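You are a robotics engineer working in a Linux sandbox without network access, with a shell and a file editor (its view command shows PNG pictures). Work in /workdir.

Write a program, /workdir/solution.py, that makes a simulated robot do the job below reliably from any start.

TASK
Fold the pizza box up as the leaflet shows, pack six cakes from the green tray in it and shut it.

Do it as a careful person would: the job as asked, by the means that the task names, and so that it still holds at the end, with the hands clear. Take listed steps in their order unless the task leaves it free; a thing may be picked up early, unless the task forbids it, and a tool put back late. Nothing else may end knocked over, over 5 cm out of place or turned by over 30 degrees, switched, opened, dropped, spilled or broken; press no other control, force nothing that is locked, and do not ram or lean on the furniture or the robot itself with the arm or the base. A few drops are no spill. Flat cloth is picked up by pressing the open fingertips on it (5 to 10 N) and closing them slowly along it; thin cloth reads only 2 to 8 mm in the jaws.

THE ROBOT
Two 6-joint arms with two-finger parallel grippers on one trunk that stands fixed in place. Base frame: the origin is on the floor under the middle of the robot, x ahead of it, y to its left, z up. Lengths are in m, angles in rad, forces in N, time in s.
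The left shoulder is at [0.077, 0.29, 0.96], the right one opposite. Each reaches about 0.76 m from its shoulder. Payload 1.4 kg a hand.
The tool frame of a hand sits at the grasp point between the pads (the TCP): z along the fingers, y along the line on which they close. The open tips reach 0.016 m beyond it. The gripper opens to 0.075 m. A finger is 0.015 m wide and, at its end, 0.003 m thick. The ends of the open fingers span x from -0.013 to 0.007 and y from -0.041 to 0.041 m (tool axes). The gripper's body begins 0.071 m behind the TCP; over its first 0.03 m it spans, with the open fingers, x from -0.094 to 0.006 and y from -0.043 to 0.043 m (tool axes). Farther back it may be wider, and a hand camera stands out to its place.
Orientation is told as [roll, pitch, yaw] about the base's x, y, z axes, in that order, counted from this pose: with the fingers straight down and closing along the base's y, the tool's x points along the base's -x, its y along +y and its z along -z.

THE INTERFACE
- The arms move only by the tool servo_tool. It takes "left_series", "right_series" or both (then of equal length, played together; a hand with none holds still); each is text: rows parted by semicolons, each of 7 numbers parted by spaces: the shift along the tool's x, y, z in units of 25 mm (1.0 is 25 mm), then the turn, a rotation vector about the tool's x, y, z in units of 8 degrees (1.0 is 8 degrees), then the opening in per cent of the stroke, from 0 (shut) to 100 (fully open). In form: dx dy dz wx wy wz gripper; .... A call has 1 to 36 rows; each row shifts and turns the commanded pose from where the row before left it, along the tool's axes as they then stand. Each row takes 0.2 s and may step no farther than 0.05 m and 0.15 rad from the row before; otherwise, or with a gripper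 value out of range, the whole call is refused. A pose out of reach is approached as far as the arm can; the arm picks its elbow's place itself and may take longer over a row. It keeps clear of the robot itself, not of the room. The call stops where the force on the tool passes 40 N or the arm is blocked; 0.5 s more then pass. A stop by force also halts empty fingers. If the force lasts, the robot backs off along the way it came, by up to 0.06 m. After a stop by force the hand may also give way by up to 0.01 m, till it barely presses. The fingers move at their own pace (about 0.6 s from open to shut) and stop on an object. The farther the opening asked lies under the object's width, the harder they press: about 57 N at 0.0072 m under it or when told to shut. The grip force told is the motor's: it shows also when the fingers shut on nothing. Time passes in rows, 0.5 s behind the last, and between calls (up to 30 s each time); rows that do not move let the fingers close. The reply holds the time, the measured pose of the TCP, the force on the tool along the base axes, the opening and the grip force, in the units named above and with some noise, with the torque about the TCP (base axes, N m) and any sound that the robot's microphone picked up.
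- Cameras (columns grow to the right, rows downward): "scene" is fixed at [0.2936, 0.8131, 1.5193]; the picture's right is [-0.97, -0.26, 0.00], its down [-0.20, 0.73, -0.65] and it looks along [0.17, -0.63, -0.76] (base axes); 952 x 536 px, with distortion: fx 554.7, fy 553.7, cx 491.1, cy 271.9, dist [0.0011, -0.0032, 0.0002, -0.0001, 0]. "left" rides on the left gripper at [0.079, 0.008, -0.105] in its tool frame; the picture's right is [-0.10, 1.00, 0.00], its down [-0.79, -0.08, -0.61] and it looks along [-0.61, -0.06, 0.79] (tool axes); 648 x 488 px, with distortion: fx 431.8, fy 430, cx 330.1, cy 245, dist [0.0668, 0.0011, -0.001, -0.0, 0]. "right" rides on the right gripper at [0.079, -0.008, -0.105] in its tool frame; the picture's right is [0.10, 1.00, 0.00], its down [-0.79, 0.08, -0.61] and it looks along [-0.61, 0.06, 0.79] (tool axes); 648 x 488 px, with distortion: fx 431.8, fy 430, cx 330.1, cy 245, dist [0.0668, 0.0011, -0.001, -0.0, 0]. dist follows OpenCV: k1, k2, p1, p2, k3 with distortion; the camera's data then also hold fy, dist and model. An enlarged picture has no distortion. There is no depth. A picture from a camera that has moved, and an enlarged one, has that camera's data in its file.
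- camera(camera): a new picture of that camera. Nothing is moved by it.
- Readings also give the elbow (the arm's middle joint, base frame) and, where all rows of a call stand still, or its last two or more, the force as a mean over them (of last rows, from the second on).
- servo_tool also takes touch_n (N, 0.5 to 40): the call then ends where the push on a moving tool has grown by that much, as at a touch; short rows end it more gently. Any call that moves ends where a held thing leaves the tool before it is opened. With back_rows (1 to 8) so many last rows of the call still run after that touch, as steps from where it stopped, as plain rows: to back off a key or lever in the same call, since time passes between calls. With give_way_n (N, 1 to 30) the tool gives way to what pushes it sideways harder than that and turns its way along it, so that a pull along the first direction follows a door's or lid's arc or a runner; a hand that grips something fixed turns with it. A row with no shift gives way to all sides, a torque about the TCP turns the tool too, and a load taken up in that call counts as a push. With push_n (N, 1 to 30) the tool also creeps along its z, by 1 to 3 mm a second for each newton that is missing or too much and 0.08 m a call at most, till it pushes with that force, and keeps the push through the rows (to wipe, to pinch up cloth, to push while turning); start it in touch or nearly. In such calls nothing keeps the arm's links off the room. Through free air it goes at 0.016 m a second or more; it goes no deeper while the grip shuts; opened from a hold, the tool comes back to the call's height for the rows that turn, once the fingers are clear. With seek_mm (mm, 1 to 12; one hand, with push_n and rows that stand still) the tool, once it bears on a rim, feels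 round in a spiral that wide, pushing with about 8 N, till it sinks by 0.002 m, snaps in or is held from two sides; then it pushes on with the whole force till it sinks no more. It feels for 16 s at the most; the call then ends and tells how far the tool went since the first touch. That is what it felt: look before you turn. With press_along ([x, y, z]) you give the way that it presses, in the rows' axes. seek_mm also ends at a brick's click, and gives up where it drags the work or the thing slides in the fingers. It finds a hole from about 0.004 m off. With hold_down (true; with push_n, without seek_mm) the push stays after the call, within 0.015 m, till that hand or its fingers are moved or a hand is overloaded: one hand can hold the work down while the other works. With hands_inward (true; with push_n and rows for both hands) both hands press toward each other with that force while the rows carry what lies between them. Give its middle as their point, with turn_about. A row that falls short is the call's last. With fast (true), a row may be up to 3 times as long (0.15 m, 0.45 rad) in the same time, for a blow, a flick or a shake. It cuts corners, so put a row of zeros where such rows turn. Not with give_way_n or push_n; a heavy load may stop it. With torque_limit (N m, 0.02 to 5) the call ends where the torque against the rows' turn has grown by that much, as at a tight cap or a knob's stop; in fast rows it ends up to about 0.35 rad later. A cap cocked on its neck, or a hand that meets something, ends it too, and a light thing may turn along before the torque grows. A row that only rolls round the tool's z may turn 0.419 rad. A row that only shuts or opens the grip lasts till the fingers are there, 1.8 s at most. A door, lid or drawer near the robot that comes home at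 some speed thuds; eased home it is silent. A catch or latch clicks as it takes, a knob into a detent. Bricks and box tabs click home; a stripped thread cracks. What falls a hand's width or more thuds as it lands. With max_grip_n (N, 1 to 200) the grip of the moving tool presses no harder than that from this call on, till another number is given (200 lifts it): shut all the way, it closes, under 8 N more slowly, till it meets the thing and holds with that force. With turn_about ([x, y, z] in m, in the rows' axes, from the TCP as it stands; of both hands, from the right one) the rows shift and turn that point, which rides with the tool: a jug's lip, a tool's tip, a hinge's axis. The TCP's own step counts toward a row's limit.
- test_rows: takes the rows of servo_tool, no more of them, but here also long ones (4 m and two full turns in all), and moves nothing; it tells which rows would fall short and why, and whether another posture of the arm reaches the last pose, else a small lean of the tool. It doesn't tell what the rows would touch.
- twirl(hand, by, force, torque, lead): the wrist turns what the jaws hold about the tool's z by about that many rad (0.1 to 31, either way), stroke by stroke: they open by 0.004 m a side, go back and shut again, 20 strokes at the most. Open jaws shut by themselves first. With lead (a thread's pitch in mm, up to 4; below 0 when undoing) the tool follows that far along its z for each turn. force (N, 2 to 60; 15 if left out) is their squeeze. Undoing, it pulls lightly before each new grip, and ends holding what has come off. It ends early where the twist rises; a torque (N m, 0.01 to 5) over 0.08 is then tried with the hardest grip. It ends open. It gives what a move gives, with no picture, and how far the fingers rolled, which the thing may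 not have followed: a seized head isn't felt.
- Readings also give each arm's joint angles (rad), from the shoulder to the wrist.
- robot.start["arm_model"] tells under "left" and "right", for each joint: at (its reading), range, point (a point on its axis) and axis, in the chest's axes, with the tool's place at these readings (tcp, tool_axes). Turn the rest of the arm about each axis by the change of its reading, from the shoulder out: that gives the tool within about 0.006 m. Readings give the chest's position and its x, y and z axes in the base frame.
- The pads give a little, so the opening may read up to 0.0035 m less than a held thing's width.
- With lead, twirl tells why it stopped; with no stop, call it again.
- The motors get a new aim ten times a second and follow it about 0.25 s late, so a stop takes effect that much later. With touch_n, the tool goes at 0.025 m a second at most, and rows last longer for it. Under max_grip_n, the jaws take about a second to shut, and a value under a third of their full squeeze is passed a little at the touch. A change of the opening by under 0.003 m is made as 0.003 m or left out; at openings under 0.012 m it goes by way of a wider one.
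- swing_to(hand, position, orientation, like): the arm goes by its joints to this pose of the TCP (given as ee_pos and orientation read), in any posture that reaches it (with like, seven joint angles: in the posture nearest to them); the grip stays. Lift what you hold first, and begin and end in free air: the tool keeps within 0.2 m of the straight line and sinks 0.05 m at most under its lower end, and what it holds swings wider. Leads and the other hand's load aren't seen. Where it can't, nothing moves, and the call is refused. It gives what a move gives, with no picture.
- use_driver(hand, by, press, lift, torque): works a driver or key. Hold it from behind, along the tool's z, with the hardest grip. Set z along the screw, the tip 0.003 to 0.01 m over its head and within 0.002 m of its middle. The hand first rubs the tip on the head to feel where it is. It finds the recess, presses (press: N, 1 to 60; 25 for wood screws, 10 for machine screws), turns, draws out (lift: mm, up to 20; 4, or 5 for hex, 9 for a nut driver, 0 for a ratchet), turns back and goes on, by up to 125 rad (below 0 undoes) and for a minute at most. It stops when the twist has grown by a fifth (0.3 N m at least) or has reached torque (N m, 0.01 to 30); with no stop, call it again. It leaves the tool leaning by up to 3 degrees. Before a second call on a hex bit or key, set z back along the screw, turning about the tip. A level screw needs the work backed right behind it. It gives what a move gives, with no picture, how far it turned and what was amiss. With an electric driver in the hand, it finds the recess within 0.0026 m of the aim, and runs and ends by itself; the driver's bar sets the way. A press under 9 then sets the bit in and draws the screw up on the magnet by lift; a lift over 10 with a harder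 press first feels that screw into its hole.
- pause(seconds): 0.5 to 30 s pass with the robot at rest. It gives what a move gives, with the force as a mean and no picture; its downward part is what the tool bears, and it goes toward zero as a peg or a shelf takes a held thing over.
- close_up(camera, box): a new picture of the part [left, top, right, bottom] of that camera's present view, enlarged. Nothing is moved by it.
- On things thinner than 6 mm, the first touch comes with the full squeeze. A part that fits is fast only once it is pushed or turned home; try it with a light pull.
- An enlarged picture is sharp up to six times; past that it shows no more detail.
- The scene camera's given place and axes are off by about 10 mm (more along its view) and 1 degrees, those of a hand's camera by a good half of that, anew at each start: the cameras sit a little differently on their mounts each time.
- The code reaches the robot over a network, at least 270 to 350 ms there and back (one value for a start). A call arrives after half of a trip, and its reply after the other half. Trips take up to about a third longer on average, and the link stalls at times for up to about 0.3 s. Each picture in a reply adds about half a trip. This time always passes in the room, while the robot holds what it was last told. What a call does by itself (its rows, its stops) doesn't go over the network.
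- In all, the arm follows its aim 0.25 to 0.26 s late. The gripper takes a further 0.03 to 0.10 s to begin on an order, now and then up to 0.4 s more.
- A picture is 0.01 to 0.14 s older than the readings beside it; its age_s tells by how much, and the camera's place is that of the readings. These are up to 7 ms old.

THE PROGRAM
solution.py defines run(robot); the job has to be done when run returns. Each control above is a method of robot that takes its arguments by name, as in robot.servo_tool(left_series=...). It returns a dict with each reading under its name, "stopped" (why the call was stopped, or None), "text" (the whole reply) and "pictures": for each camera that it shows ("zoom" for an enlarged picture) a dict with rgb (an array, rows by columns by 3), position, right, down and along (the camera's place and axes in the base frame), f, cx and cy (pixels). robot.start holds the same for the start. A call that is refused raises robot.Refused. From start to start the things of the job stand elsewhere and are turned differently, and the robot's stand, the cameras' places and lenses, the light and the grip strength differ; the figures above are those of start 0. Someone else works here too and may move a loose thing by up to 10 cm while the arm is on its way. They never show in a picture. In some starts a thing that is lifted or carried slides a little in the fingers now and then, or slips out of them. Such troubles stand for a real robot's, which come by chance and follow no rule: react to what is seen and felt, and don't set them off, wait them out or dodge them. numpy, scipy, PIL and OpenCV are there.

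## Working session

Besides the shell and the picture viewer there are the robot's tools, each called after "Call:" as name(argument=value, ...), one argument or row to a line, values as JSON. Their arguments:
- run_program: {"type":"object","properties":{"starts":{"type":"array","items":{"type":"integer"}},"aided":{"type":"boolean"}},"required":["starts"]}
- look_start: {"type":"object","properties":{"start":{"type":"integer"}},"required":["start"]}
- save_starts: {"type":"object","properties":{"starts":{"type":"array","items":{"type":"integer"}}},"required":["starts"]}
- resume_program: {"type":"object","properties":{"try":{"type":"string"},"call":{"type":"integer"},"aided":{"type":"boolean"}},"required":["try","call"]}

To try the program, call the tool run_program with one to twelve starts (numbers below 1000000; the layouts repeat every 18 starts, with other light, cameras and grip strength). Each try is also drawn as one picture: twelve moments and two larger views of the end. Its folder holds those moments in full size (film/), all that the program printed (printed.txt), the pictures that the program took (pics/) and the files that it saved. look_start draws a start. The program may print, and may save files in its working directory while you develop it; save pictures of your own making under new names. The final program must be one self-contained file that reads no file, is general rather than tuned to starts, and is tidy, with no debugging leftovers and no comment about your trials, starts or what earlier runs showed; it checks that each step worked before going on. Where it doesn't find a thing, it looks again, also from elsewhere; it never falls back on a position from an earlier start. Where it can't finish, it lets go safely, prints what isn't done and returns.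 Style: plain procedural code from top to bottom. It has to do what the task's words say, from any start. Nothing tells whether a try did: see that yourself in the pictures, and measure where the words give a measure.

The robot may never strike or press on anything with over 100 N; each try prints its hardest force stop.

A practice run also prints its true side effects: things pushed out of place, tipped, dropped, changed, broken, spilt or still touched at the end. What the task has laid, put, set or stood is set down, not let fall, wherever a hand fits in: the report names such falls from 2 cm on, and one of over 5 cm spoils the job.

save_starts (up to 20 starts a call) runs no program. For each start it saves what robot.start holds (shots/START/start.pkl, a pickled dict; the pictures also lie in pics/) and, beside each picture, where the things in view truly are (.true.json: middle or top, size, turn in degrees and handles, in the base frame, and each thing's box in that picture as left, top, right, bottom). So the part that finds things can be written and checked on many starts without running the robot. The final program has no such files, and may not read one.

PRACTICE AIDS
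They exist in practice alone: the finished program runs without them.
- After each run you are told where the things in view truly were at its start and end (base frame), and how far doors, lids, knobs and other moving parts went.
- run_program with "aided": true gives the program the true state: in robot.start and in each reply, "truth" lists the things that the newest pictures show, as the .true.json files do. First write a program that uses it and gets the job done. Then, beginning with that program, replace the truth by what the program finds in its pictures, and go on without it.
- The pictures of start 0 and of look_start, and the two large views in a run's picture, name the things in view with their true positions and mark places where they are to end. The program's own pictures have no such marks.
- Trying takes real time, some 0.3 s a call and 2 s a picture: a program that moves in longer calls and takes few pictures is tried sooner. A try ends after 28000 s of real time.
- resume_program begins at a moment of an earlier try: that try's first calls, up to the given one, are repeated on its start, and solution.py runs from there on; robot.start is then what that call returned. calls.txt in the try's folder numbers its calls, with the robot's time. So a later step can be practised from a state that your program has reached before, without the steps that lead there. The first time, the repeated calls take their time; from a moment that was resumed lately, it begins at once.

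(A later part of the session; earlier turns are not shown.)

```bash
cd /workdir; cat dev/see.py
```

```text
ARM_DOUBT = np.array([0.015, 0.018, 0.014, 0.04, 0.04, 0.04, 0.008, 0.006, 0.006, 0.004, 0.004, 0.007, 0.008, 0.008, 0.008])
SAG = np.array([(0, 0, 0), (0.005, 0.003, 0.001), (0, 0.01, 0.003), (0, 0, 0.016), (0, 0, 0), (0, 0, 0)])
NUDGE = 0.25 * ARM_DOUBT * (np.arange(15) < 9) + 1e-6
WOBBLE = np.array([0.001, 0.001, 0.001, 0.005, 0.005, 0.005])
BOX_DOUBT = np.array([0.05, 0.05, 0.3])
PALE = np.float32([-0.5, 1.0, 0.5])
CUBE = np.array([(x, y, z) for x in (-1, 1) for y in (-1, 1) for z in (-1, 1)])
FINGER = np.array([(0.006, -0.001, 0.001), (0.006, 0.004, 0.001), (-0.012, 0.004, 0.001), (-0.012, -0.001, 0.001), (0.008, -0.003, -0.076),
                   (0.008, 0.027, -0.076), (-0.085, -0.003, -0.072), (-0.085, 0.02, -0.072), (0.008, 0.027, -0.065)])
FINGER_ENDS = np.array([(0.005, -0.0395, 0.0), (0.005, 0.0395, 0.0)])
FINGER_OUTLINES = [[(-50, 62), (-38, 48), (-6, 2), (0, 0), (6, 2), (12, 24), (13, 64)], [(-4, 66), (-8, 24), (-6, 3), (0, 0), (7, 3), (45, 51), (60, 64)]]


def read_pose(reply, hand):
    R = Rotation.from_euler('xyz', reply[hand + '_orientation']).as_matrix() @ DOWN
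    return np.array(reply[hand + '_ee_pos']) + R @ TIP, R


def joint_errors(hand, q):
    """How far the joints stand from their readings: by their offsets, and sagging under the arm's weight."""
    return X[hand][:6] + SAG @ np.sin(np.cumsum(q[1:4]) - [0, 0.2405, 0])


def true_pose(hand, tip, R):
    q = joints(hand, tip, R)[0]
    tip, R = chain(hand, q + joint_errors(hand, q))[:2]
    return tip + X[hand][6:9], R


def blot(view, points):
    hull = cv2.convexHull(np.clip(project(view, points), -9999, 9999).astype(np.int32))
    cv2.fillPoly(view['open'], [hull], 0)
    cv2.polylines(view['open'], [hull], True, 0, 16)


def view_of(name, picture, reply):
    """A picture with what is needed to place its camera, the logarithms of its colours, and where it is free of the robot."""
    view = dict(picture, name=name, axes=np.array([picture['right'], picture['down'], picture['along']], float).T)
    view['logs'] = np.log(cv2.GaussianBlur(np.asarray(picture['rgb'], np.float32), (0, 0), 1.0) + 5)
    view['open'] = np.zeros(view['logs'].shape[:2], np.float32)
    view['open'][4:410 if name in HANDS else -4, 4:-4] = 1
    if name in HANDS:
        view['tool'] = read_pose(reply, name)
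    eye, axes = lens(view)
    for hand in HANDS:
        tip, R = true_pose(hand, *read_pose(reply, hand))
        for sign in (-1, 1):
            blot(view, tip + ((FINGER + [0, reply[hand + '_grip_width'] / 2, 0]) * [1, sign, 1]) @ R.T)
        for *centre, radius in spheres(hand, (tip, R, reply[hand + '_grip_width']))[10:] if hand != name else []:
            if unit(centre - eye) @ axes[:, 2] > 0.55:
                blot(view, centre + CUBE * radius)
    return view


def lens(view):
    """Place and axes of a view's camera under the present estimates."""
    position, axes = np.array(view['position'], float), view['axes']
    seat = X[view['name']][-6:] + X['wobble'] if view['name'] in HANDS else X['wobble']
    position, axes = position + axes @ seat[:3], axes @ turned(seat[3:])
    if view['name'] in HANDS:
        tip, R = true_pose(view['name'], *view['tool'])
        change = R @ view['tool'][1].T
        position, axes = tip + change @ (position - view['tool'][0]), change @ axes
    return position, axes


def project(view, points):
    position, axes = lens(view)
    q = (points - position) @ axes
    xy = q[..., :2] / np.maximum(q[..., 2:], 0.01)
    k = view.get('dist', (0, 0))
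    r2 = np.minimum((xy ** 2).sum(-1, keepdims=True), 2.0)
    return xy * (1 + k[0] * r2 + k[1] * r2 ** 2) * [view['f'], view.get('fy', view['f'])] + [view['cx'], view['cy']]


def sample(image, pixels):
    flat = np.clip(pixels, -9999, 9999).reshape(-1, pixels.shape[-2], 2).astype(np.float32)
    return cv2.remap(image, flat, None, cv2.INTER_LINEAR, borderMode=cv2.BORDER_REPLICATE).reshape(pixels.shape[:-1] + image.shape[2:])


def visible_rim(view, panels=NAMES):
    """Those points on the cut edges and bent creases of these panels that the camera sees: their places in the blank, their panels,
    their pixels, the normals there, and whether they lie flat on the table."""
    eye = lens(view)[0]
    turns, shifts = frames = panel_frames()
    eyes = np.einsum('nji,nj->ni', turns, eye - shifts)
    sharp = np.array([True] + [angle_of(name) > 25 for name in NAMES[1:]])
    keep = np.array([name in panels for name in NAMES])[RIM_PANEL] & sharp[RIM_HINGE]
    points, inward, panel = RIM[keep], RIM_INWARD[keep], RIM_PANEL[keep]
    points[:, 2] += np.sign(eyes[panel, 2] - HALF_CARD) * HALF_CARD
    world = placed(points, panel, frames)
    pixels = project(view, world)
    seen = sample(view['open'], pixels[None])[0] > 0.5
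    for k in np.flatnonzero(~np.isclose(turns[:, 2, 2], 1, atol=0.002) | (shifts[:, 2] > TABLE + 0.01)):
        local = (world - shifts[k]) @ turns[k]
        part = (HALF_CARD - local[:, 2]) / (eyes[k, 2] - local[:, 2] + 1e-9)
        seen &= ~((panel != k) & (part > 0) & (part < 1) & inside(OUTLINES[k], local + part[:, None] * (eyes[k] - local)))
    along, across = (project(view, placed(points + way * 0.001, panel, frames)) - pixels for way in (np.cross(inward, UP), inward))
    length = np.linalg.norm(along, axis=1, keepdims=True) + 1e-9
    normal = along[:, ::-1] * [-1, 1] / length * np.sign(along[:, :1] * across[:, 1:] - along[:, 1:] * across[:, :1])
    seen &= length[:, 0] * np.linalg.norm(world - eye, axis=1) > 0.00045 * view['f']
    flat = (world[:, 2] < TABLE + 0.005) & (RIM_HINGE[keep] == 0)
    return [column[seen] for column in (points, panel, pixels, normal, flat)]


def edge_strength(view, pixels, normal, flat, offsets):
    """How clearly the picture has an edge at these offsets along each normal, from 0 to 1. Flat card is mostly paler than the table."""
    places, along = pixels[:, None] + normal[:, None] * offsets[:, None], normal[:, None, ::-1] * [-2, 2]
    step = sum(side * sample(view['logs'], places + side * 1.5 * normal[:, None] + k * along) for k in (-1, 0, 1) for side in (-1, 1)) / 3
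    step = np.maximum(step @ PALE * flat[:, None], np.linalg.norm(step, axis=2) * np.where(flat, 0.45, 0.6)[:, None])
    return step / (step + 0.12) * sample(view['open'], places)


def match(view, reach):
    """Pairs the visible rim points with the picture's edges within reach (pixels)."""
    points, panel, pixels, normal, flat = visible_rim(view)
    if not len(points):
        return view, points, panel, pixels, normal, 0
    offsets = np.arange(-reach, reach + 0.1, 0.5)
    strength = edge_strength(view, pixels, normal, flat, offsets)
    best = (strength * np.exp(-0.5 * (offsets / reach) ** 2 * ((reach > 4) | ~flat[:, None]))).argmax(1)
    good = (strength[np.arange(len(best)), best] > 0.28) & (best > 0) & (best < len(offsets) - 1)
    return view, points[good], panel[good], (pixels + normal * offsets[best][:, None])[good], normal[good], len(points)


def misfit(pairs):
    frames = panel_frames()
    return np.concatenate([[]] + [((project(view, placed(points, panel, frames)) - pixels) * normal).sum(1) for view, points, panel, pixels, normal, _ in pairs])


def solve(pairs, priors, scale=1.5, ends=()):
    """Adjusts the estimates named in priors (name: (expected value, doubt)) to the paired points and the ends of the fingers."""
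    centre, doubt = (np.concatenate([np.broadcast_to(prior[k], X[name].shape) for name, prior in priors.items()]) for k in (0, 1))
    cuts = np.cumsum([len(X[name]) for name in priors])[:-1]

    def residual(x):
        X.update(zip(priors, np.split(centre + x * doubt, cuts)))
        error = misfit(pairs) / scale
        return np.concatenate([0.5 * np.sign(error) * np.sqrt(np.log1p(error ** 2)), x, finger_misfit(ends)])

    residual(least_squares(residual, (np.concatenate([X[name] for name in priors]) - centre) / doubt, max_nfev=12, xtol=1e-4).x)


def refine(views, doubts, reaches=(12, 7, 4, 3)):
    priors = {name: (X[name].copy(), doubt) for name, doubt in doubts.items()}
    for reach in reaches:
        solve([match(view, reach) for view in views], priors, max(1.2, reach / 3))


def support(*views):
    """What part of the rim points in view lie on edges of the pictures; toward a half where there are few."""
    pairs = [match(view, 3) for view in views]
    return ((abs(misfit(pairs)) < 2).sum() + 10) / (sum(pair[-1] for pair in pairs) + 20)


def edge_field(view, blur):
    """For each pixel, the doubled direction of the edges near it, and the slope toward pale."""
    slopes = np.gradient(view['logs'], axis=(1, 0))
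    xx, yy, xy = ((a * b).sum(2) for a, b in (slopes[:1] * 2, slopes[1:] * 2, slopes))
    lines = np.dstack([xx - yy, 2 * xy]) * (view['open'] / (xx + yy + 0.03 ** 2))[..., None]
    field = cv2.GaussianBlur(np.dstack([lines * 0.06, *(slope @ PALE * view['open'] for slope in slopes)]), (0, 0), blur) * np.float32(2.5 * blur)
    return field / (np.linalg.norm(field.reshape(*field.shape[:2], 2, 2), axis=3).repeat(2, 2) + 0.2)


def search_box(view, shift, turn, step):
    """Puts the box where its rim fits the picture best, within this shift and turn."""
    points, panel, _, normal, flat = (column[::2] for column in visible_rim(dict(view, open=np.ones_like(view['open']))))
    centre = box_frame()[0]
    world = placed(points, panel) - centre
    field = edge_field(view, np.clip(0.4 * step * view['f'] / np.linalg.norm(lens(view)[0] - centre), 1.5, 8))
    steps = np.arange(-round(shift / step), round(shift / step) + 1) * step
    shifts = np.stack(np.meshgrid(steps, steps, [0.0]), -1).reshape(-1, 3)
    best = -np.inf
    for angle in np.arange(-round(turn / step / 4), round(turn / step / 4) + 1) * step * 4:
        a = np.arctan2(normal[:, 1], normal[:, 0]) - angle
        pattern = np.c_[np.cos(2 * a), np.sin(2 * a), 0.5 * flat * np.cos(a), 0.5 * flat * np.sin(a)]
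        score = np.einsum('snk,nk->s', sample(field, project(view, centre + world @ turned(UP * angle).T + shifts[:, None])), pattern)
        if score.max() > best:
            best, change = score.max(), [*shifts[score.argmax()][:2], angle]
    X['box'] = X['box'] + change


def finger_pixels(hand, views):
    """Where the ends of the open fingers are in that hand's pictures."""
    slopes = [np.sqrt(sum((d ** 2).sum(2) for d in np.gradient(view['logs'], axis=(0, 1)))) for view in views]
    edges = sum(slope / (slope + 0.05) for slope in slopes).astype(np.float32)
    tip, R = true_pose(hand, *views[0]['tool'])
    sign = 1 if hand == 'left' else -1
    found = []
    for outline, (x, y) in zip(FINGER_OUTLINES[::sign], project(views[0], tip + FINGER_ENDS @ R.T).astype(int)):
        pattern = cv2.polylines(np.zeros((141, 141), np.float32), [np.int32(np.multiply(outline, [sign, 1]) + 70)], False, 1, 2)
        score = cv2.filter2D(edges, -1, pattern - cv2.GaussianBlur(pattern, (0, 0), 3))[y - 60:y + 61, x - 60:x + 61]
        found.append(np.add(cv2.minMaxLoc(score)[3], [x - 60, y - 60]))
    return np.array(found)


def finger_misfit(ends):
    """How far the ends of the fingers, given as (view, pixels) for each hand, are seen from where they should be."""
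    poses = ((view, pixels, *true_pose(view['name'], *view['tool'])) for view, pixels in ends)
    return np.ravel([project(view, tip + FINGER_ENDS @ R.T) - pixels for view, pixels, tip, R in poses]) / 1.5


def calibrate(hand, replies, pairs, ends):
    """Adds an arm's pictures of its fingers and of the box to the evidence and solves for the arms' errors and the box's place.
    Returns the views, if they agree with the result."""
    views = [view_of(hand, reply['pictures'][hand], reply) for reply in replies]
    ends.append((views[0], finger_pixels(hand, views)))
    solve([], {hand: (0, ARM_DOUBT)}, ends=ends[-1:])
    views = [view_of(hand, reply['pictures'][hand], reply) for reply in replies]
    own, priors = [], {hand: (0, ARM_DOUBT), **({} if pairs else {'box': (X['box'], BOX_DOUBT)})}
    for view in views:
        box, arm = X['box'], X[hand]
        for pitch, swing in itertools.product((0, 0.05, -0.05, 0.1, -0.1), (0, 0.06, -0.06)) if not own else [(0, 0)]:
            X[hand] = arm + pitch * np.eye(15)[3] + swing * np.eye(15)[4]
            search_box(view, 0.05 if not own else 0.03, 0.16, 0.005)
            refine([view], {'box': BOX_DOUBT, 'wobble': WOBBLE * 10}, (16, 10, 6, 3))
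            found = [match(view, 3)] if support(view) > 0.68 else []
            X['box'], X[hand], X['wobble'] = box, arm, np.zeros(6)
            if found:
                own += found
                solve(own, priors, 20, ends[-1:])
                break
    pairs += own
    solve(pairs, {'box': (X['box'], BOX_DOUBT), **{view['name']: (0, ARM_DOUBT) for view, _ in ends}}, 3, ends)
    note('calibrated', hand, len(replies), len(own), round(np.mean(abs(misfit(own)) < 5), 2), np.round(X[hand] * 1000))  #D
    return views if own and np.mean(abs(misfit(own)) < 5) * len(own) > 0.65 * len(views) else []


def agreement(views, panels, slack):
    """How well these panels' outlines lie on edges of the pictures, give or take some pixels."""
    total = 0.0
    for view in views:
        _, _, pixels, normal, flat = visible_rim(view, panels)
        if len(pixels):
            total += (edge_strength(view, pixels, normal, flat, np.arange(-slack, slack + 0.1, 1.5)).max(1) - 0.3 - 0.012 * slack).sum()
    return total


def search_angle(views, name):
    """Sets a hinge to the angle at which the pictures agree best with its panel and those that it carries."""
    panels = [other for other in NAMES if name in lineage(other)]
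    outline = PANELS[name][1]
    span = np.ptp(np.vstack([PANELS[other][1] for other in panels]) @ cross(UP, unit(outline[1] - outline[0])))
    scores = {}
    for angle in np.arange(-15 if name.endswith('ear') else 0, 126, np.degrees(0.004 / span)):
        believe(name, angle)
        scores[angle] = agreement(views, panels, 3)
    believe(name, max(scores, key=scores.get))


def fit(views, hinges, doubt):
    """Adjusts the box's place, these hinges and, a little, the arms that took the views."""
    X.update({view['name']: S['calibrated', view['name']] for view in views})
    refine(views, {'box': doubt, **{view['name']: NUDGE for view in views}, **dict.fromkeys(hinges, 10.0)}, (10, 6, 3))


def locate(views, hinges, guesses):
    """Finds the box in these views, near where it was or else farther off, and measures these hinges, starting from each guess
    at further ones. True if it was found."""
    before, fits = dict(X), []
    for search, view in itertools.product([(0.024, 0.12, 0.004), (0.14, 0.7, 0.007)], views):
        for guess in guesses:
            X.update(before, **{name: np.array([angle], float) for name, angle in guess.items()})
            search_box(view, *search)
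            for name in hinges:
                search_angle(views, name)
            fit(views, [*hinges, *guess], BOX_DOUBT)
            fits.append((support(*views), dict(X)))
        part, estimates = max(fits, key=lambda option: option[0])
        if part > (0.7 if len(fits) < len(views) * len(guesses) else 0.58):
            break
    X.update(estimates if part > 0.42 else before)
    note('locate', hinges, np.round([part for part, _ in fits], 2))  #D
    return part > 0.42
```

```bash
cd /workdir; cat dev/kin.py dev/mot.py
```

```text
import itertools
import re
import numpy as np
import cv2
from scipy.optimize import least_squares
from scipy.spatial.distance import cdist
from scipy.spatial.transform import Rotation

HANDS = ('left', 'right')
SHOULDER = {'left': np.array([0.06, 0.3, 0.96]), 'right': np.array([0.06, -0.3, 0.96])}
UP = np.array([0.0, 0.0, 1.0])
DOWN = np.diag([-1.0, 1.0, -1.0])
TIP = np.array([0.0, 0.0, 0.016])
WRIST = np.array([-0.0441, 0.0, -0.1825])
STIFFNESS = np.array([80.0, 80.0, 80.0, 10.0, 10.0, 10.0])


def turned(vector):
    return cv2.Rodrigues(np.asarray(vector, float))[0]


def rot(axis, degrees):
    return turned(unit(axis) * np.radians(degrees))


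def cross(a, b):
    return np.array([a[1] * b[2] - a[2] * b[1], a[2] * b[0] - a[0] * b[2], a[0] * b[1] - a[1] * b[0]])


def unit(v):
    return np.asarray(v, float) / np.linalg.norm(v)


def joints(hand, tip, R):
    """Joint angles for a fingertip pose, and the least margin to a limit (negative: out of reach)."""
    w = tip + R @ WRIST - SHOULDER[hand]
    turn = np.arctan2(w[1], w[0])
    out = np.array([np.cos(turn), np.sin(turn), 0.0])
    pitch = np.arctan2(R[:, 2] @ out, R[2, 2]) % (2 * np.pi)
    swing = np.arcsin(np.clip(R[:, 2] @ cross(UP, out), -1, 1))
    axis = np.sin(pitch) * UP - np.cos(pitch) * out
    roll = np.arctan2(axis @ R[:, 1], -axis @ R[:, 0])
    r, h = w @ out - 0.02 - 0.074 * np.sin(pitch), w[2] - 0.074 * np.cos(pitch)
    span = np.hypot(r, h)
    bend = np.arccos(np.clip((span ** 2 - 0.264 ** 2 - 0.2522 ** 2) / (2 * 0.264 * 0.2522), -1, 1))
    lift = np.arctan2(r, h) - np.arctan2(0.2522 * np.sin(bend), 0.264 + 0.2522 * np.cos(bend))
    elbow = bend + 0.2405
    wrist = pitch - lift - elbow
    margin = min(2.059 - lift, 3.054 - elbow, 1.535 - abs(wrist), 1.535 - abs(swing), 2.059 - abs(roll), (0.5162 - span) * 8)
    return np.array([turn, lift, elbow, wrist, swing, roll]), margin


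def chain(hand, q):
    """Fingertip pose, joint places and joint axes for the given joint angles."""
    out = np.array([np.cos(q[0]), np.sin(q[0]), 0.0])
    side = cross(UP, out)
    points = [SHOULDER[hand], SHOULDER[hand] + 0.02 * out]
    for length, angle in [(0.264, q[1]), (0.2522, q[1] + q[2] - 0.2405), (0.074, q[1] + q[2] + q[3])]:
        along = np.sin(angle) * out + np.cos(angle) * UP
        points.append(points[-1] + length * along)
    axis = cross(along, side)
    z = np.cos(q[4]) * along + np.sin(q[4]) * side
    x = -np.cos(q[5]) * axis + np.sin(q[5]) * cross(axis, z)
    R = np.array([x, cross(z, x), z]).T
    return points[-1] - R @ WRIST, R, np.array(points + points[-1:]), np.array([UP, side, side, side, axis, z])


# The robot's last reply, what each hand was last told, and what is known of the work place.
S = {'left end': 0.63, 'clear': np.ones(GRID.shape[:2]), 'edge': 0.1, 'cakes': [], 'clicks': 0, 'tries': 0}
FRICTION = np.array([0.0035, 0.015, 0.011, 0.012, 0.009, 0.008])
FLEX = np.array([0.0005, 0.0005, 0.00025])


class Trouble(Exception):
    pass


def pose(tip, R, grip=0.0, push=(0, 0, 0), twist=(0, 0, 0)):
    """What a hand is to do: fingertip place, axes, opening (m), and the force and torque it is to exert."""
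    return np.array(tip, float), R, grip, np.array([*push, *twist], float)


def measured(hand):
    return true_pose(hand, *read_pose(S['reply'], hand))


def resync(hand, grip):
    S['aim', hand] = pose(*measured(hand), grip)
    S['sent', hand] = read_pose(S['reply'], hand)
    S['slack', hand], S['trim', hand], S['unsure', hand] = np.zeros(6), np.zeros(3), 1.0


def take_stock(hand, reply):
    """Rows are steps from the commanded pose, which a stop changes; an arm at rest in free air shows where that pose now is."""
    sent, read = (joints(hand, *p)[0] for p in (S['sent', hand], read_pose(reply, hand)))
    S['sent', hand] = chain(hand, sent + S['unsure', hand] * (read + S['slack', hand] - sent))[:2]
    S['unsure', hand] = max(0.2, S['unsure', hand] / 2)


def begin(robot):
    S['robot'], S['reply'] = robot, robot.start
    for hand in HANDS:
        resync(hand, min(0.075, robot.start[hand + '_grip_width']))


def readings(hand, aim):
    """The joint readings at which the hand truly is at this pose, and their margin to a limit."""
    q, margin = joints(hand, aim[0] - X[hand][6:9], aim[1])
    q = q - joint_errors(hand, q)
    return q, min(margin + 0.1, joints(hand, *chain(hand, q)[:2])[1])


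def strained(hand, aim, slack=0.0):
    """The pose to ask of the soft arm so that it comes to `aim` and pushes as wanted there."""
    q = readings(hand, (aim[0] + FLEX * aim[3][:3], aim[1]))[0]
    tip, _, points, axes = chain(hand, q)
    torque = np.cross(axes, tip - points) @ aim[3][:3] + axes @ aim[3][3:]
    return pose(*chain(hand, q + torque / STIFFNESS + slack)[:2], aim[2])


def command(hand, aim):
    moved = readings(hand, aim)[0] - readings(hand, S['aim', hand])[0]
    S['slack', hand] = np.clip(S['slack', hand] + 3 * moved, -FRICTION, FRICTION)
    return strained(hand, (aim[0] + S['trim', hand], *aim[1:]), S['slack', hand])[:2]


def between(a, b, step, turn):
    w = Rotation.from_matrix(a[1].T @ b[1]).as_rotvec()
    n = int(np.ceil(max(1e-6, np.linalg.norm(b[0] - a[0]) / step, np.linalg.norm(w) / turn, np.linalg.norm(b[3][:3] - a[3][:3]) / 3)))
    return [(a[0] + (b[0] - a[0]) * k, a[1] @ Rotation.from_rotvec(w * k).as_matrix(), a[2] + (b[2] - a[2]) * k, a[3] + (b[3] - a[3]) * k)
            for k in np.arange(1, n + 1) / n]


def through(hand, poses, step=0.03, turn=0.1):
    poses = [S['aim', hand], *poses]
    return [p for a, b in zip(poses, poses[1:]) for p in between(a, b, step, turn)]


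def row(hand, aim):
    (a, A), (b, B) = S['sent', hand], command(hand, aim)
    shift = A.T @ (b - B @ TIP - a + A @ TIP)
    turn = Rotation.from_matrix(A.T @ B).as_rotvec()
    part = min(1.0, 0.049 / max(np.linalg.norm(shift), 1e-9), 0.148 / max(np.linalg.norm(turn), 1e-9))
    B = A @ Rotation.from_rotvec(turn * part).as_matrix()
    S['sent', hand], S['aim', hand] = (a - A @ TIP + A @ shift * part + B @ TIP, B), aim
    return ' '.join('%.5f' % x for x in [*shift * part / 0.025, *np.degrees(turn * part) / 8, np.clip(aim[2] / 0.00075, 0, 100)])


def play(paths, carrying=False, again=True, **options):
    """Runs the hands along their lists of poses, while a hand that has none keeps up its push."""
    paths = {hand: paths.get(hand, [S['aim', hand]]) for hand in HANDS if hand in paths or S['aim', hand][3].any()}
    n = max(len(path) for path in paths.values())
    paths = {hand: path + path[-1:] * (n - len(path)) for hand, path in paths.items()}
    check(paths)  #D
    series = {hand + '_series': ';'.join(row(hand, aim) for aim in path[:36]) for hand, path in paths.items()}
    reply = S['reply'] = S['robot'].servo_tool(**series, **options)
    S['clicks'] += reply['text'].count('click')
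    log()  #D
    astray = [hand for hand in HANDS if reply['stopped'] or hand + ' hand out of reach' in reply['text']]
    for hand in astray:
        resync(hand, S['aim', hand][2])
    slipped = re.search(r'row (\d+).*left the tool', reply['stopped'] or '')
    if reply['stopped'] and (carrying or not slipped):
        raise Trouble(reply['stopped'])
    done = int(slipped[1]) - 1 if slipped else min(n - bool(astray and again), 36)
    if done < n:
        play({hand: path[done:done + 1] * 2 * bool(astray) + path[done:] for hand, path in paths.items()}, carrying, not astray, **options)


def go(hand, *poses, step=0.03, turn=0.1, wait=0, **options):
    play({hand: through(hand, poses, step, turn) + [poses[-1]] * wait}, **options)


def settle(hand, *poses, **options):
    """Goes through these poses in free air and from then on makes up for what the soft arm lies off the last."""
    go(hand, *poses, wait=2, **options)
    S['trim', hand] = np.clip(S['trim', hand] + poses[-1][0] - measured(hand)[0], -0.015, 0.015)


FINGER_BALLS = [(-0.003, 0.003, -0.006, 0.006), (-0.012, 0.007, -0.03, 0.011), (-0.012, 0.012, -0.062, 0.016), (-0.04, 0.01, -0.062, 0.014),
                (-0.072, 0.01, -0.075, 0.013), (-0.01, 0.025, -0.095, 0.018), (-0.075, 0.025, -0.095, 0.018)]
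HAND_BALLS = [(x, y, -0.105, 0.021) for x in (-0.014, -0.074) for y in (-0.024, 0.024)] + [
    (-0.044, 0, -0.135, 0.032), (-0.044, 0, -0.17, 0.034), (0.087, 0, -0.13, 0.024), (0.04, 0, -0.135, 0.01)]


def spheres(hand, aim):
    """Balls (x, y, z, radius) that cover the arm at this pose, from the fingertips to the shoulder."""
    tip, R, gap = aim[:3]
    _, _, points, axes = chain(hand, joints(hand, tip, R)[0])
    balls = np.array([(x, side * (y + gap / 2), z, r) for x, y, z, r in FINGER_BALLS for side in (-1, 1)] + HAND_BALLS)
    balls[:, :3] = tip + balls[:, :3] @ R.T
    arm = [points[4] + axes[4] * 0.05 * np.sign(axes[4] @ (points[1] - points[0] + UP * 0.02))]
    arm += [points[k] + (points[k - 1] - points[k]) * (i + 1) / n for k, n in ((4, 2), (3, 6), (2, 6)) for i in range(n)]
    return np.vstack([balls, np.c_[arm, np.full(len(arm), 0.036)]])


def claimed(hand, aim):
    """The balls where the robot takes the arm to be when it is sent to this pose."""
    return spheres(hand, strained(hand, aim))


def apart(a, b):
    return (cdist(a[:, :3], b[:, :3]) - a[:, 3:] - b[:, 3]).min()


def off_card(balls, frames=None):
    turns, shifts = frames or panel_frames()
    local = np.einsum('kji,nkj->nki', turns, balls[:, None, :3] - shifts)
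    return (np.linalg.norm(local - np.clip(local, *BOUNDS), axis=2) - balls[:, 3:]).min()


def off_room(balls):
    """The room that the balls leave to the trunk and the arms' mounts on it, which the robot keeps even its fingers well off,
    to the left end of the work place and to the leaflet, which leans back."""
    x, y, z, radius = balls[:-8].T
    trunk = np.linalg.norm(np.maximum([x - 0.164, abs(y) - 0.43, z - 0.86], 0), axis=0)
    mounts = np.linalg.norm([x - 0.06, abs(y) - 0.3, np.maximum(z - 0.96, 0)], axis=0) - 0.064
    leaflet = sample(S['clear'], (balls[None, :-8, :2] - GRID[0, 0, :2]) / CELL)[0] + 0.25 * (z - TABLE)
    return min((np.minimum(trunk, mounts) - np.maximum(radius, 0.02 * (radius > 0))).min(), (np.minimum(leaflet, S['left end'] - y) - radius).min())


def taken(hand, aim):
    """The balls of an arm at this pose, together with those of the pose that it is sent to for it."""
    return np.vstack([claimed(hand, aim), spheres(hand, aim)])


def leeway(hand, aim):
    return min(off_room(spheres(hand, aim)), off_room(claimed(hand, aim)))
```

```bash
cd /workdir; cat dev/act.py dev/see2.py dev/main.py dev/full.py
```

```text
GAZE = unit([-0.36, 0.0, 0.93])
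EYE = np.array([0.079, 0.0, -0.121])
OPEN = 0.075
SHOTS = {'left': [(0, -0.09, 0, 0, 15), (0.06, -0.06, -85, 0, 25), (-0.06, 0.04, -85, 0, -15), (0, 0.11, 0, 30, 0), (0, 0.06, 0, -30, 0),
                  (0.06, 0.2, 85, 0, 25), (-0.06, 0.1, 85, 0, -15), (0, 0.26, 0, 0, 0)],
         'right': [(0, -0.12, 0, 0, 15), (-0.06, -0.09, -70, 0, 10), (-0.06, -0.04, 70, 0, 10), (0, -0.04, 0, 25, 10), (0, -0.06, 0, -25, 10),
                   (-0.04, -0.12, 0, 0, -15), (0, 0.04, 0, 0, 25)]}
PARK = {'left': np.array([0.24, 0.5, 0.98]), 'right': np.array([0.26, -0.42, 0.94])}


def facing(x):
    """Axes of an upright tool whose x points this way."""
    return np.array([unit(x), cross(-UP, unit(x)), -UP]).T


def outward(hand, point):
    return unit((point - SHOULDER[hand]) * [1, 1, 0])


def best(options):
    """The option with the highest merit, which comes first in each. On a further try a near rival may win."""
    if not (options := list(options)):
        raise Trouble('no arm reaches there')
    return max(options, key=lambda option: option[0] + 0.003 * S['tries'] * np.random.randn())


def margin(hand, *poses):
    return min(readings(hand, aim)[1] for aim in poses)


def eased(hand, aim, pivot=None, limit=60):
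    """The pose, leaned toward the shoulder about its tip or a pivot as far as the arm needs to reach it."""
    pivot = aim[0] if pivot is None else pivot
    turns = (rot(cross(outward(hand, aim[0]), UP), lean) for lean in range(0, limit + 1, 2))
    poses = ((pivot + T @ (aim[0] - pivot), T @ aim[1], *aim[2:]) for T in turns)
    return next((p for p in poses if margin(hand, p) > 0.05), aim)


def viewing(hand, point, R, distance=0.3):
    return eased(hand, pose(point - R @ (EYE + GAZE * distance), R, OPEN), point)


def other(hand):
    return HANDS[hand == 'left']


def raised(hand, aim, height):
    return eased(hand, pose([*aim[0][:2], max(aim[0][2], TABLE + height)], aim[1], aim[2]))


def parked(hand):
    return pose(PARK[hand], facing(-outward(hand, PARK[hand])), S['aim', hand][2])


def route(hand, aim):
    """A way through free air to this pose, and the room that it leaves beyond what is needed."""
    start, rest, frames = pose(*S['aim', hand][:3]), taken(other(hand), S['aim', other(hand)]), panel_frames()

    def room(p):
        balls, told = spheres(hand, p), claimed(hand, p)
        return np.array([apart(told, rest) - 0.04, off_card(balls, frames) - 0.025, min(off_room(balls), off_room(told)) - 0.015,
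                         (balls[:, 2] - balls[:, 3]).min() - TABLE - 0.05, margin(hand, p) * 0.1])

    excused = np.minimum(np.minimum(room(start), room(aim)) - 0.003, 0)
    best = -np.inf, None
    for stops in [[]] + [[raised(hand, p, height) for p in (start, aim)] for height in (0.15, 0.22, 0.3)] + [
            [raised(hand, start, height), parked(hand), raised(hand, aim, height)] for height in (0.1, 0.3)]:
        q = [joints(hand, *p[:2])[0] for p in [start, *stops, aim]]
        way = [pose(*chain(hand, a + (b - a) * k)[:2], aim[2]) for a, b in zip(q, q[1:])
               for k in np.linspace(0, 1, 2 + int(np.linalg.norm((b - a) * [1.3, 1.3, 1, 1, 1, 1]) / 0.13))[1:]]
        best = max(best, (min((room(p) - excused).min() for p in way), way), key=lambda option: option[0])
        if best[0] >= 0:
            break
    return best[::-1]


def park(hand):
    S['trim', hand] = np.zeros(3)
    go(hand, *route(hand, parked(hand))[0], step=0.045, turn=0.145)


def make_room(hand, aim, needed=False):
    """Parks the other arm if it is idle and in the way of this pose."""
    idle = S['aim', other(hand)]
    if not idle[3].any() and (needed or apart(claimed(hand, aim), claimed(other(hand), idle)) < 0.033):
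        park(other(hand))


def travel(hand, aim, *then, **options):
    """Goes to a pose through free air, and on through further poses in straight lines."""
    make_room(hand, aim, route(hand, aim)[1] < 0)
    way, room = route(hand, aim)
    S['trim', hand] = np.zeros(3)
    if room < -0.005: note('TIGHT route', hand, round(room * 1000))  #D
    go(hand, *way, *then, step=0.045, turn=0.145, **options)


def picture(name):
    reply = {**S['reply'], **S['robot'].camera(camera=name)}
    logpic(name, reply)  #D
    if name in HANDS:
        take_stock(name, reply)
    return reply


def snap(name):
    reply = picture(name)
    return view_of(name, reply['pictures'][name], reply)


def overview(hand, point, back, distance):
    """A picture of this point from above, taken from farther off where the card is in the way, or an arm that holds it."""
    def merit(aim):
        return min(apart(taken(hand, aim), taken(other(hand), rest)), 0.05) * rest[3].any() + min(off_card(spheres(hand, aim)), 0.03) + min(margin(hand, aim), 0)

    out, rest = outward(hand, point), S['aim', other(hand)]
    travel(hand, max((viewing(hand, point + [0, aside, 0], rot(out, -300 * aside) @ rot(cross(out, UP), back) @ facing(-out), distance + more)
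                      for aside in (0, 0.03, 0.06, 0.09, 0.12) for more in (0, 0.025, 0.05, 0.075)), key=merit), wait=1)
    return snap(hand)


def survey(hand, pairs, ends):
    """Calibrates an arm from pictures of the flat blank."""
    replies = []
    for u, v, roll, sideways, back in SHOTS[hand]:
        point = on_box(u, v)
        out = outward(hand, point)
        aims = (viewing(hand, point, rot(out, sideways * k) @ rot(cross(out, UP), 5 + (back - 5) * k) @ rot(UP, roll) @ facing(-out)) for k in (1, 0.6, 0.2))
        if aim := next((aim for aim in aims if leeway(hand, aim) > 0.02 and margin(hand, aim) > 0.03), None):
            travel(hand, aim, wait=1)
            replies.append(picture(hand))
    views = calibrate(hand, replies, pairs, ends)
    for hand in HANDS:
        S['calibrated', hand], S['aim', hand] = X[hand], pose(*measured(hand), OPEN)
    return views


def get_bearings():
    """Finds the blank, the leaflet and the table's edge, and calibrates both arms."""
    pictures = [view_of(name, S['reply']['pictures'][name], S['reply']) for name in ('scene', 'left')]
    for y in (0.2, 0.05, 0.35):
        if any(map(find_box, pictures)):
            S['left end'] = max(0.63, X['box'][1] + 0.47)
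            find_leaflet(pictures[0])
            pairs, ends = [], []
            if (views := survey('left', pairs, ends)) and survey('right', pairs, ends):
                park('right')
                park('left')
                if MOCK: return mock_bearings()  #D
                find_edge(views)
                scene = snap('scene')
                refine([scene], {'wobble': WOBBLE * 8}, (20, 12, 6, 3))
                if support(scene) > 0.7:
                    find_leaflet(scene)
                X['wobble'] = np.zeros(6)
                bearings_info()  #D
                return
        park('right')
        view = overview('left', np.array([0.4, y, TABLE]), 10, 0.42)
        park('left')
        pictures = [snap('scene'), view]
    raise Trouble('the flat box was not found')


def inspect(*hinges, hands=HANDS[::-1], guesses=({},)):
    """Looks at the box from above, finds it anew and measures these hinges."""
    for back, distance in (15, 0.36), (0, 0.44), (30, 0.4):
        middle = placed(RIM, RIM_PANEL)[np.isin(RIM_PANEL, [0, *map(NAMES.index, hinges)])].mean(0)
        views = [overview(hand, middle - 0.02 * outward(hand, middle), back, distance) for hand in hands]
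        if MOCK: return  #D
        found = locate(views, hinges, guesses)
        found = compare(hinges, found)  #D
        X.update({hand: S['calibrated', hand] for hand in hands})
        if found:
            return
    raise Trouble('the box was lost from sight')


def look(*hands):
    """A last look from just over the work."""
    if MOCK: return  #D
    views = [snap(hand) for hand in hands]
    fit(views, [], np.array([0.003, 0.003, 0.02]))
    if look_info(views): return  #D
    if support(*views) < 0.42:
        raise Trouble('the box is not where it was')


def note_cakes(view):
    """Brings the list of cakes up to date where this view shows the table."""
    found = cakes_in(view)
    if MOCK: return mock_cakes(view)  #D
    cakes_info(view, found)  #D
    for cake in S['cakes']:
        shown = sample(view['open'], project(view, cake + CUBE[None] * [0.02, 0.02, 0] + UP * 0.028)).all()
        if not shown and all(np.linalg.norm(cake - fresh) > 0.04 for fresh in found):
            found.append(cake)
    S['cakes'] = found


def find_cakes():
    """Looks over the table to the right of the box, and farther round, till six cakes are known."""
    for shift in (0, 0), (0, 0), (-0.09, 0), (0.07, -0.08), (0.07, 0.1), (-0.05, -0.14), (-0.05, 0.18):
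        loose = [cake for cake in S['cakes'] if np.linalg.norm(cake - on_box(0, 0)) > 0.13]
        middle = np.mean(loose, 0) if loose else np.array([0.42, max(X['box'][1] - 0.36, -0.25), TABLE])
        point = np.clip(middle + [*shift, 0], [0.3, -0.35, 0], [0.6, 0.2, 1])
        note_cakes(overview('right', point, 10, 0.4))
        if len(S['cakes']) == 6:
            return
    raise Trouble('six cakes were not found')


CELL = 0.002
GRID = np.stack(np.meshgrid(np.arange(0.1, 0.9, CELL), np.arange(-0.6, 0.75, CELL), [TABLE]), -1)[:, :, 0]


def from_above(view, height):
    """A picture's colours and where it is free of the robot, drawn over a grid at this height above the table."""
    pixels = project(view, GRID + UP * height)
    return sample(view['logs'], pixels), sample(view['open'], pixels)


def ring_mean(image, inner, outer):
    radius = np.hypot(*np.mgrid[-outer:outer + 1, -outer:outer + 1])
    ring = np.float32((radius >= inner) & (radius <= outer))
    return cv2.filter2D(image, -1, ring / ring.sum())


def cakes_in(view):
    """Where cakes stand: each has an orange bar in the middle of a pale disc."""
    logs, free = from_above(view, 0.031)
    orange = logs[..., 0] - logs[..., 2]
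    pale = ring_mean(orange, 6.5, 9)
    spread = np.sqrt(np.maximum(ring_mean(orange ** 2, 6.5, 9) - pale ** 2, 0))
    score = (ring_mean(orange, 0, 2) - pale - 2 * spread) * (ring_mean(free, 0, 7) > 0.95) * (S['clear'] > 0.015) * (GRID[..., 1] > -0.48)
    cakes = []
    for i, j in np.argwhere((score > 0.3) & (score == cv2.dilate(score, np.ones((15, 15))))):
        patch = np.s_[max(i - 7, 0):i + 8, max(j - 7, 0):j + 8]
        bar = orange[patch] > (orange[i, j] + pale[i, j]) / 2
        cakes.append(GRID[patch][bar].mean(0) + UP * 0.0035)
    return cakes


def table_map(view):
    """The table from above: its colours against those of the flat blank, where the blank is, and where the picture shows it."""
    logs, free = from_above(view, 0.0)
    logs, free = cv2.blur(logs, (3, 3)), free > 0.5
    local = ((GRID - box_frame()[0]) @ box_frame()[1]).reshape(-1, 3)
    card = np.any([inside(outline, local) for outline in OUTLINES], 0).reshape(free.shape)
    return logs - np.median(logs[card & free], 0), card, free


def find_leaflet(view):
    """Maps how far each place on the table is from the white leaflet behind the blank."""
    logs, card, free = table_map(view)
    red, green, blue = np.moveaxis(logs, 2, 0)
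    white = (blue - red > 0.15) & (blue > -0.1) & (green - red < 0.3) & free & ~card & (GRID[..., 0] > X['box'][0] + 0.1) & (GRID[..., 1] > -0.33)
    patches = cv2.findContours(cv2.morphologyEx(np.uint8(white), cv2.MORPH_CLOSE, np.ones((5, 5))), cv2.RETR_EXTERNAL, cv2.CHAIN_APPROX_SIMPLE)[0]
    if patches:
        region = cv2.fillPoly(np.zeros(white.shape, np.uint8), [cv2.convexHull(max(patches, key=cv2.contourArea))], 1)
        S['clear'] = (cv2.distanceTransform(1 - region, cv2.DIST_L2, 5) - cv2.distanceTransform(region, cv2.DIST_L2, 5)) * CELL


def find_box(view):
    """Searches a picture of the table for the box; True if it is there."""
    X['box'] = np.array([0.44, 0.18, 0.0])
    search_box(view, 0.24, 0.9, 0.008)
    refine([view], {'box': BOX_DOUBT, 'wobble': WOBBLE * 8}, (7, 4, 3))
    found = support(view) > 0.8
    X['wobble'] = np.zeros(6)
    return found


def find_edge(views):
    """Finds how far ahead the table begins: its wood is warmer in colour than the floor and the robot."""
    beside, table, seen = abs(GRID[..., 1] - X['box'][1]) < 0.2, 1.0, 1.0
    for logs, card, free in map(table_map, views):
        table = table + (((logs[..., 0] - logs[..., 2] > -0.1) | card) & free & beside).sum(0)
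        seen = seen + (free & beside).sum(0)
    S['edge'] = GRID[0, (table < 0.5 * seen) & (GRID[0, :, 0] < X['box'][0] - 0.13), 0].max(initial=0.1)


def back_off():
    """After a mishap, the hands open a little, draw back and rise."""
    for hand in HANDS:
        resync(hand, min(S['reply'][hand + '_grip_width'] + 0.014, OPEN))
    for move in (lambda hand: S['aim', hand], lambda hand: hovering(hand, S['aim', hand], 0.05), lifted):
        try:
            play({hand: through(hand, [move(hand)], 0.02) + [move(hand)] * 3 for hand in HANDS}, max_grip_n=200)
        except Trouble:
            pass


def attempt(step, *arguments):
    try:
        step(*arguments)
    except Trouble as trouble:
        note('TROUBLE', trouble)  #D
        back_off()
        return False
    return True


def bring(*wishes):
    """Moves the box till it stands about as well as it can."""
    for _ in range(3):
        place, cost, present = best_place(*wishes)
        if present < cost + 0.022:
            return
        stage('bring %s %.3f -> %.3f' % (np.round(place * [1000, 1000, 57.3]), present, cost), 0)  #D
        if not attempt(shift, place):
            inspect()


def achieve(what, done, step, verify):
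    """Does a step and looks at the result, till it is done."""
    for S['tries'] in range(4):
        if done():
            return
        stage(what, S['tries'])  #D
        attempt(step)
        if not attempt(verify):
            verify()
    if not done():
        raise Trouble(what)


def fold(name, least, step, bearers=()):
    achieve('folding the ' + name, lambda: angle_of(name) >= least, step, lambda: inspect(*bearers, name))


def check_front_wall():
    rolls = [(90, 90)] + [(0, 0), (40, 10), (45, 55)] * (S['clicks'] < 2)
    inspect('front wall', guesses=[{'wall top': top, 'inner wall': inner} for top, inner in rolls])


def count_cakes():
    if len(S['cakes']) != 6:
        inspect()
        S['cakes'] = []
        note_cakes(overview('right', on_box(0, 0), 0, 0.36))
        find_cakes()


def job():
    flat, formed, lid = (0.39, 0.22, 17), (0.42, 0.115, 6), ('back wall', 'lid')
    yield 'find the box and the cakes'
    get_bearings()
    find_cakes()
    S['tray'] = np.array(S['cakes'])
    yield 'fold up the sides'
    bring(flat, (-0.119, -0.06))
    for where in ('near', 'far'):
        fold(where + ' side', 6, lambda: break_side(where))
    for where in ('near', 'far'):
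        fold(where + ' side', 76, lambda: fold_side(where))
    yield 'fold in the front ears'
    bring(flat)
    for where in ('near', 'far'):
        fold(where + ' front ear', 68, lambda: fold_ear(where, 'front'), [where + ' side'])
    yield 'raise the front wall and roll it over'
    fold('front wall', 5, break_front)
    fold('front wall', 30, raise_front)
    achieve('rolling over the front wall', lambda: angle_of('front wall') > 82 and S['clicks'] >= 2, roll_front, check_front_wall)
    yield 'fold in the back ears'
    for where in ('near', 'far'):
        fold(where + ' back ear', 72, lambda: fold_ear(where, 'back'))
    yield 'raise the back wall and the lid'
    bring(formed)
    achieve('raising the lid', lambda: angle_of('back wall') > 15 and angle_of('lid') > 30, raise_lid, lambda: inspect(*lid))
    yield 'fold in the wings and the lid flap'
    for where in ('near', 'far'):
        fold(where + ' wing', 80, lambda: fold_wing(where), lid)
    fold('lid flap', 42, fold_lid_flap, lid)
    yield 'pack the cakes'
    bring(formed)
    for left in range(5, -1, -1):
        achieve('packing the cakes', lambda: len(free_slots()) <= left, pack_cake, count_cakes)
    yield 'shut the lid'
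    inspect(*lid)
    achieve('shutting the lid', lambda: angle_of('back wall') > 78 and angle_of('lid') > 82, shut_lid, lambda: inspect(*lid))


def run(robot):
    begin(Counted(robot))
    try:
        for task in job():
            pass
        task = 'DONE'
    except (Trouble, SystemError) as trouble:
        note('TROUBLE final', trouble)
        back_off()
    finally:
        dump()
    park('right'); park('left')
    print(task, FLAGS[:8], len(FLAGS))
```

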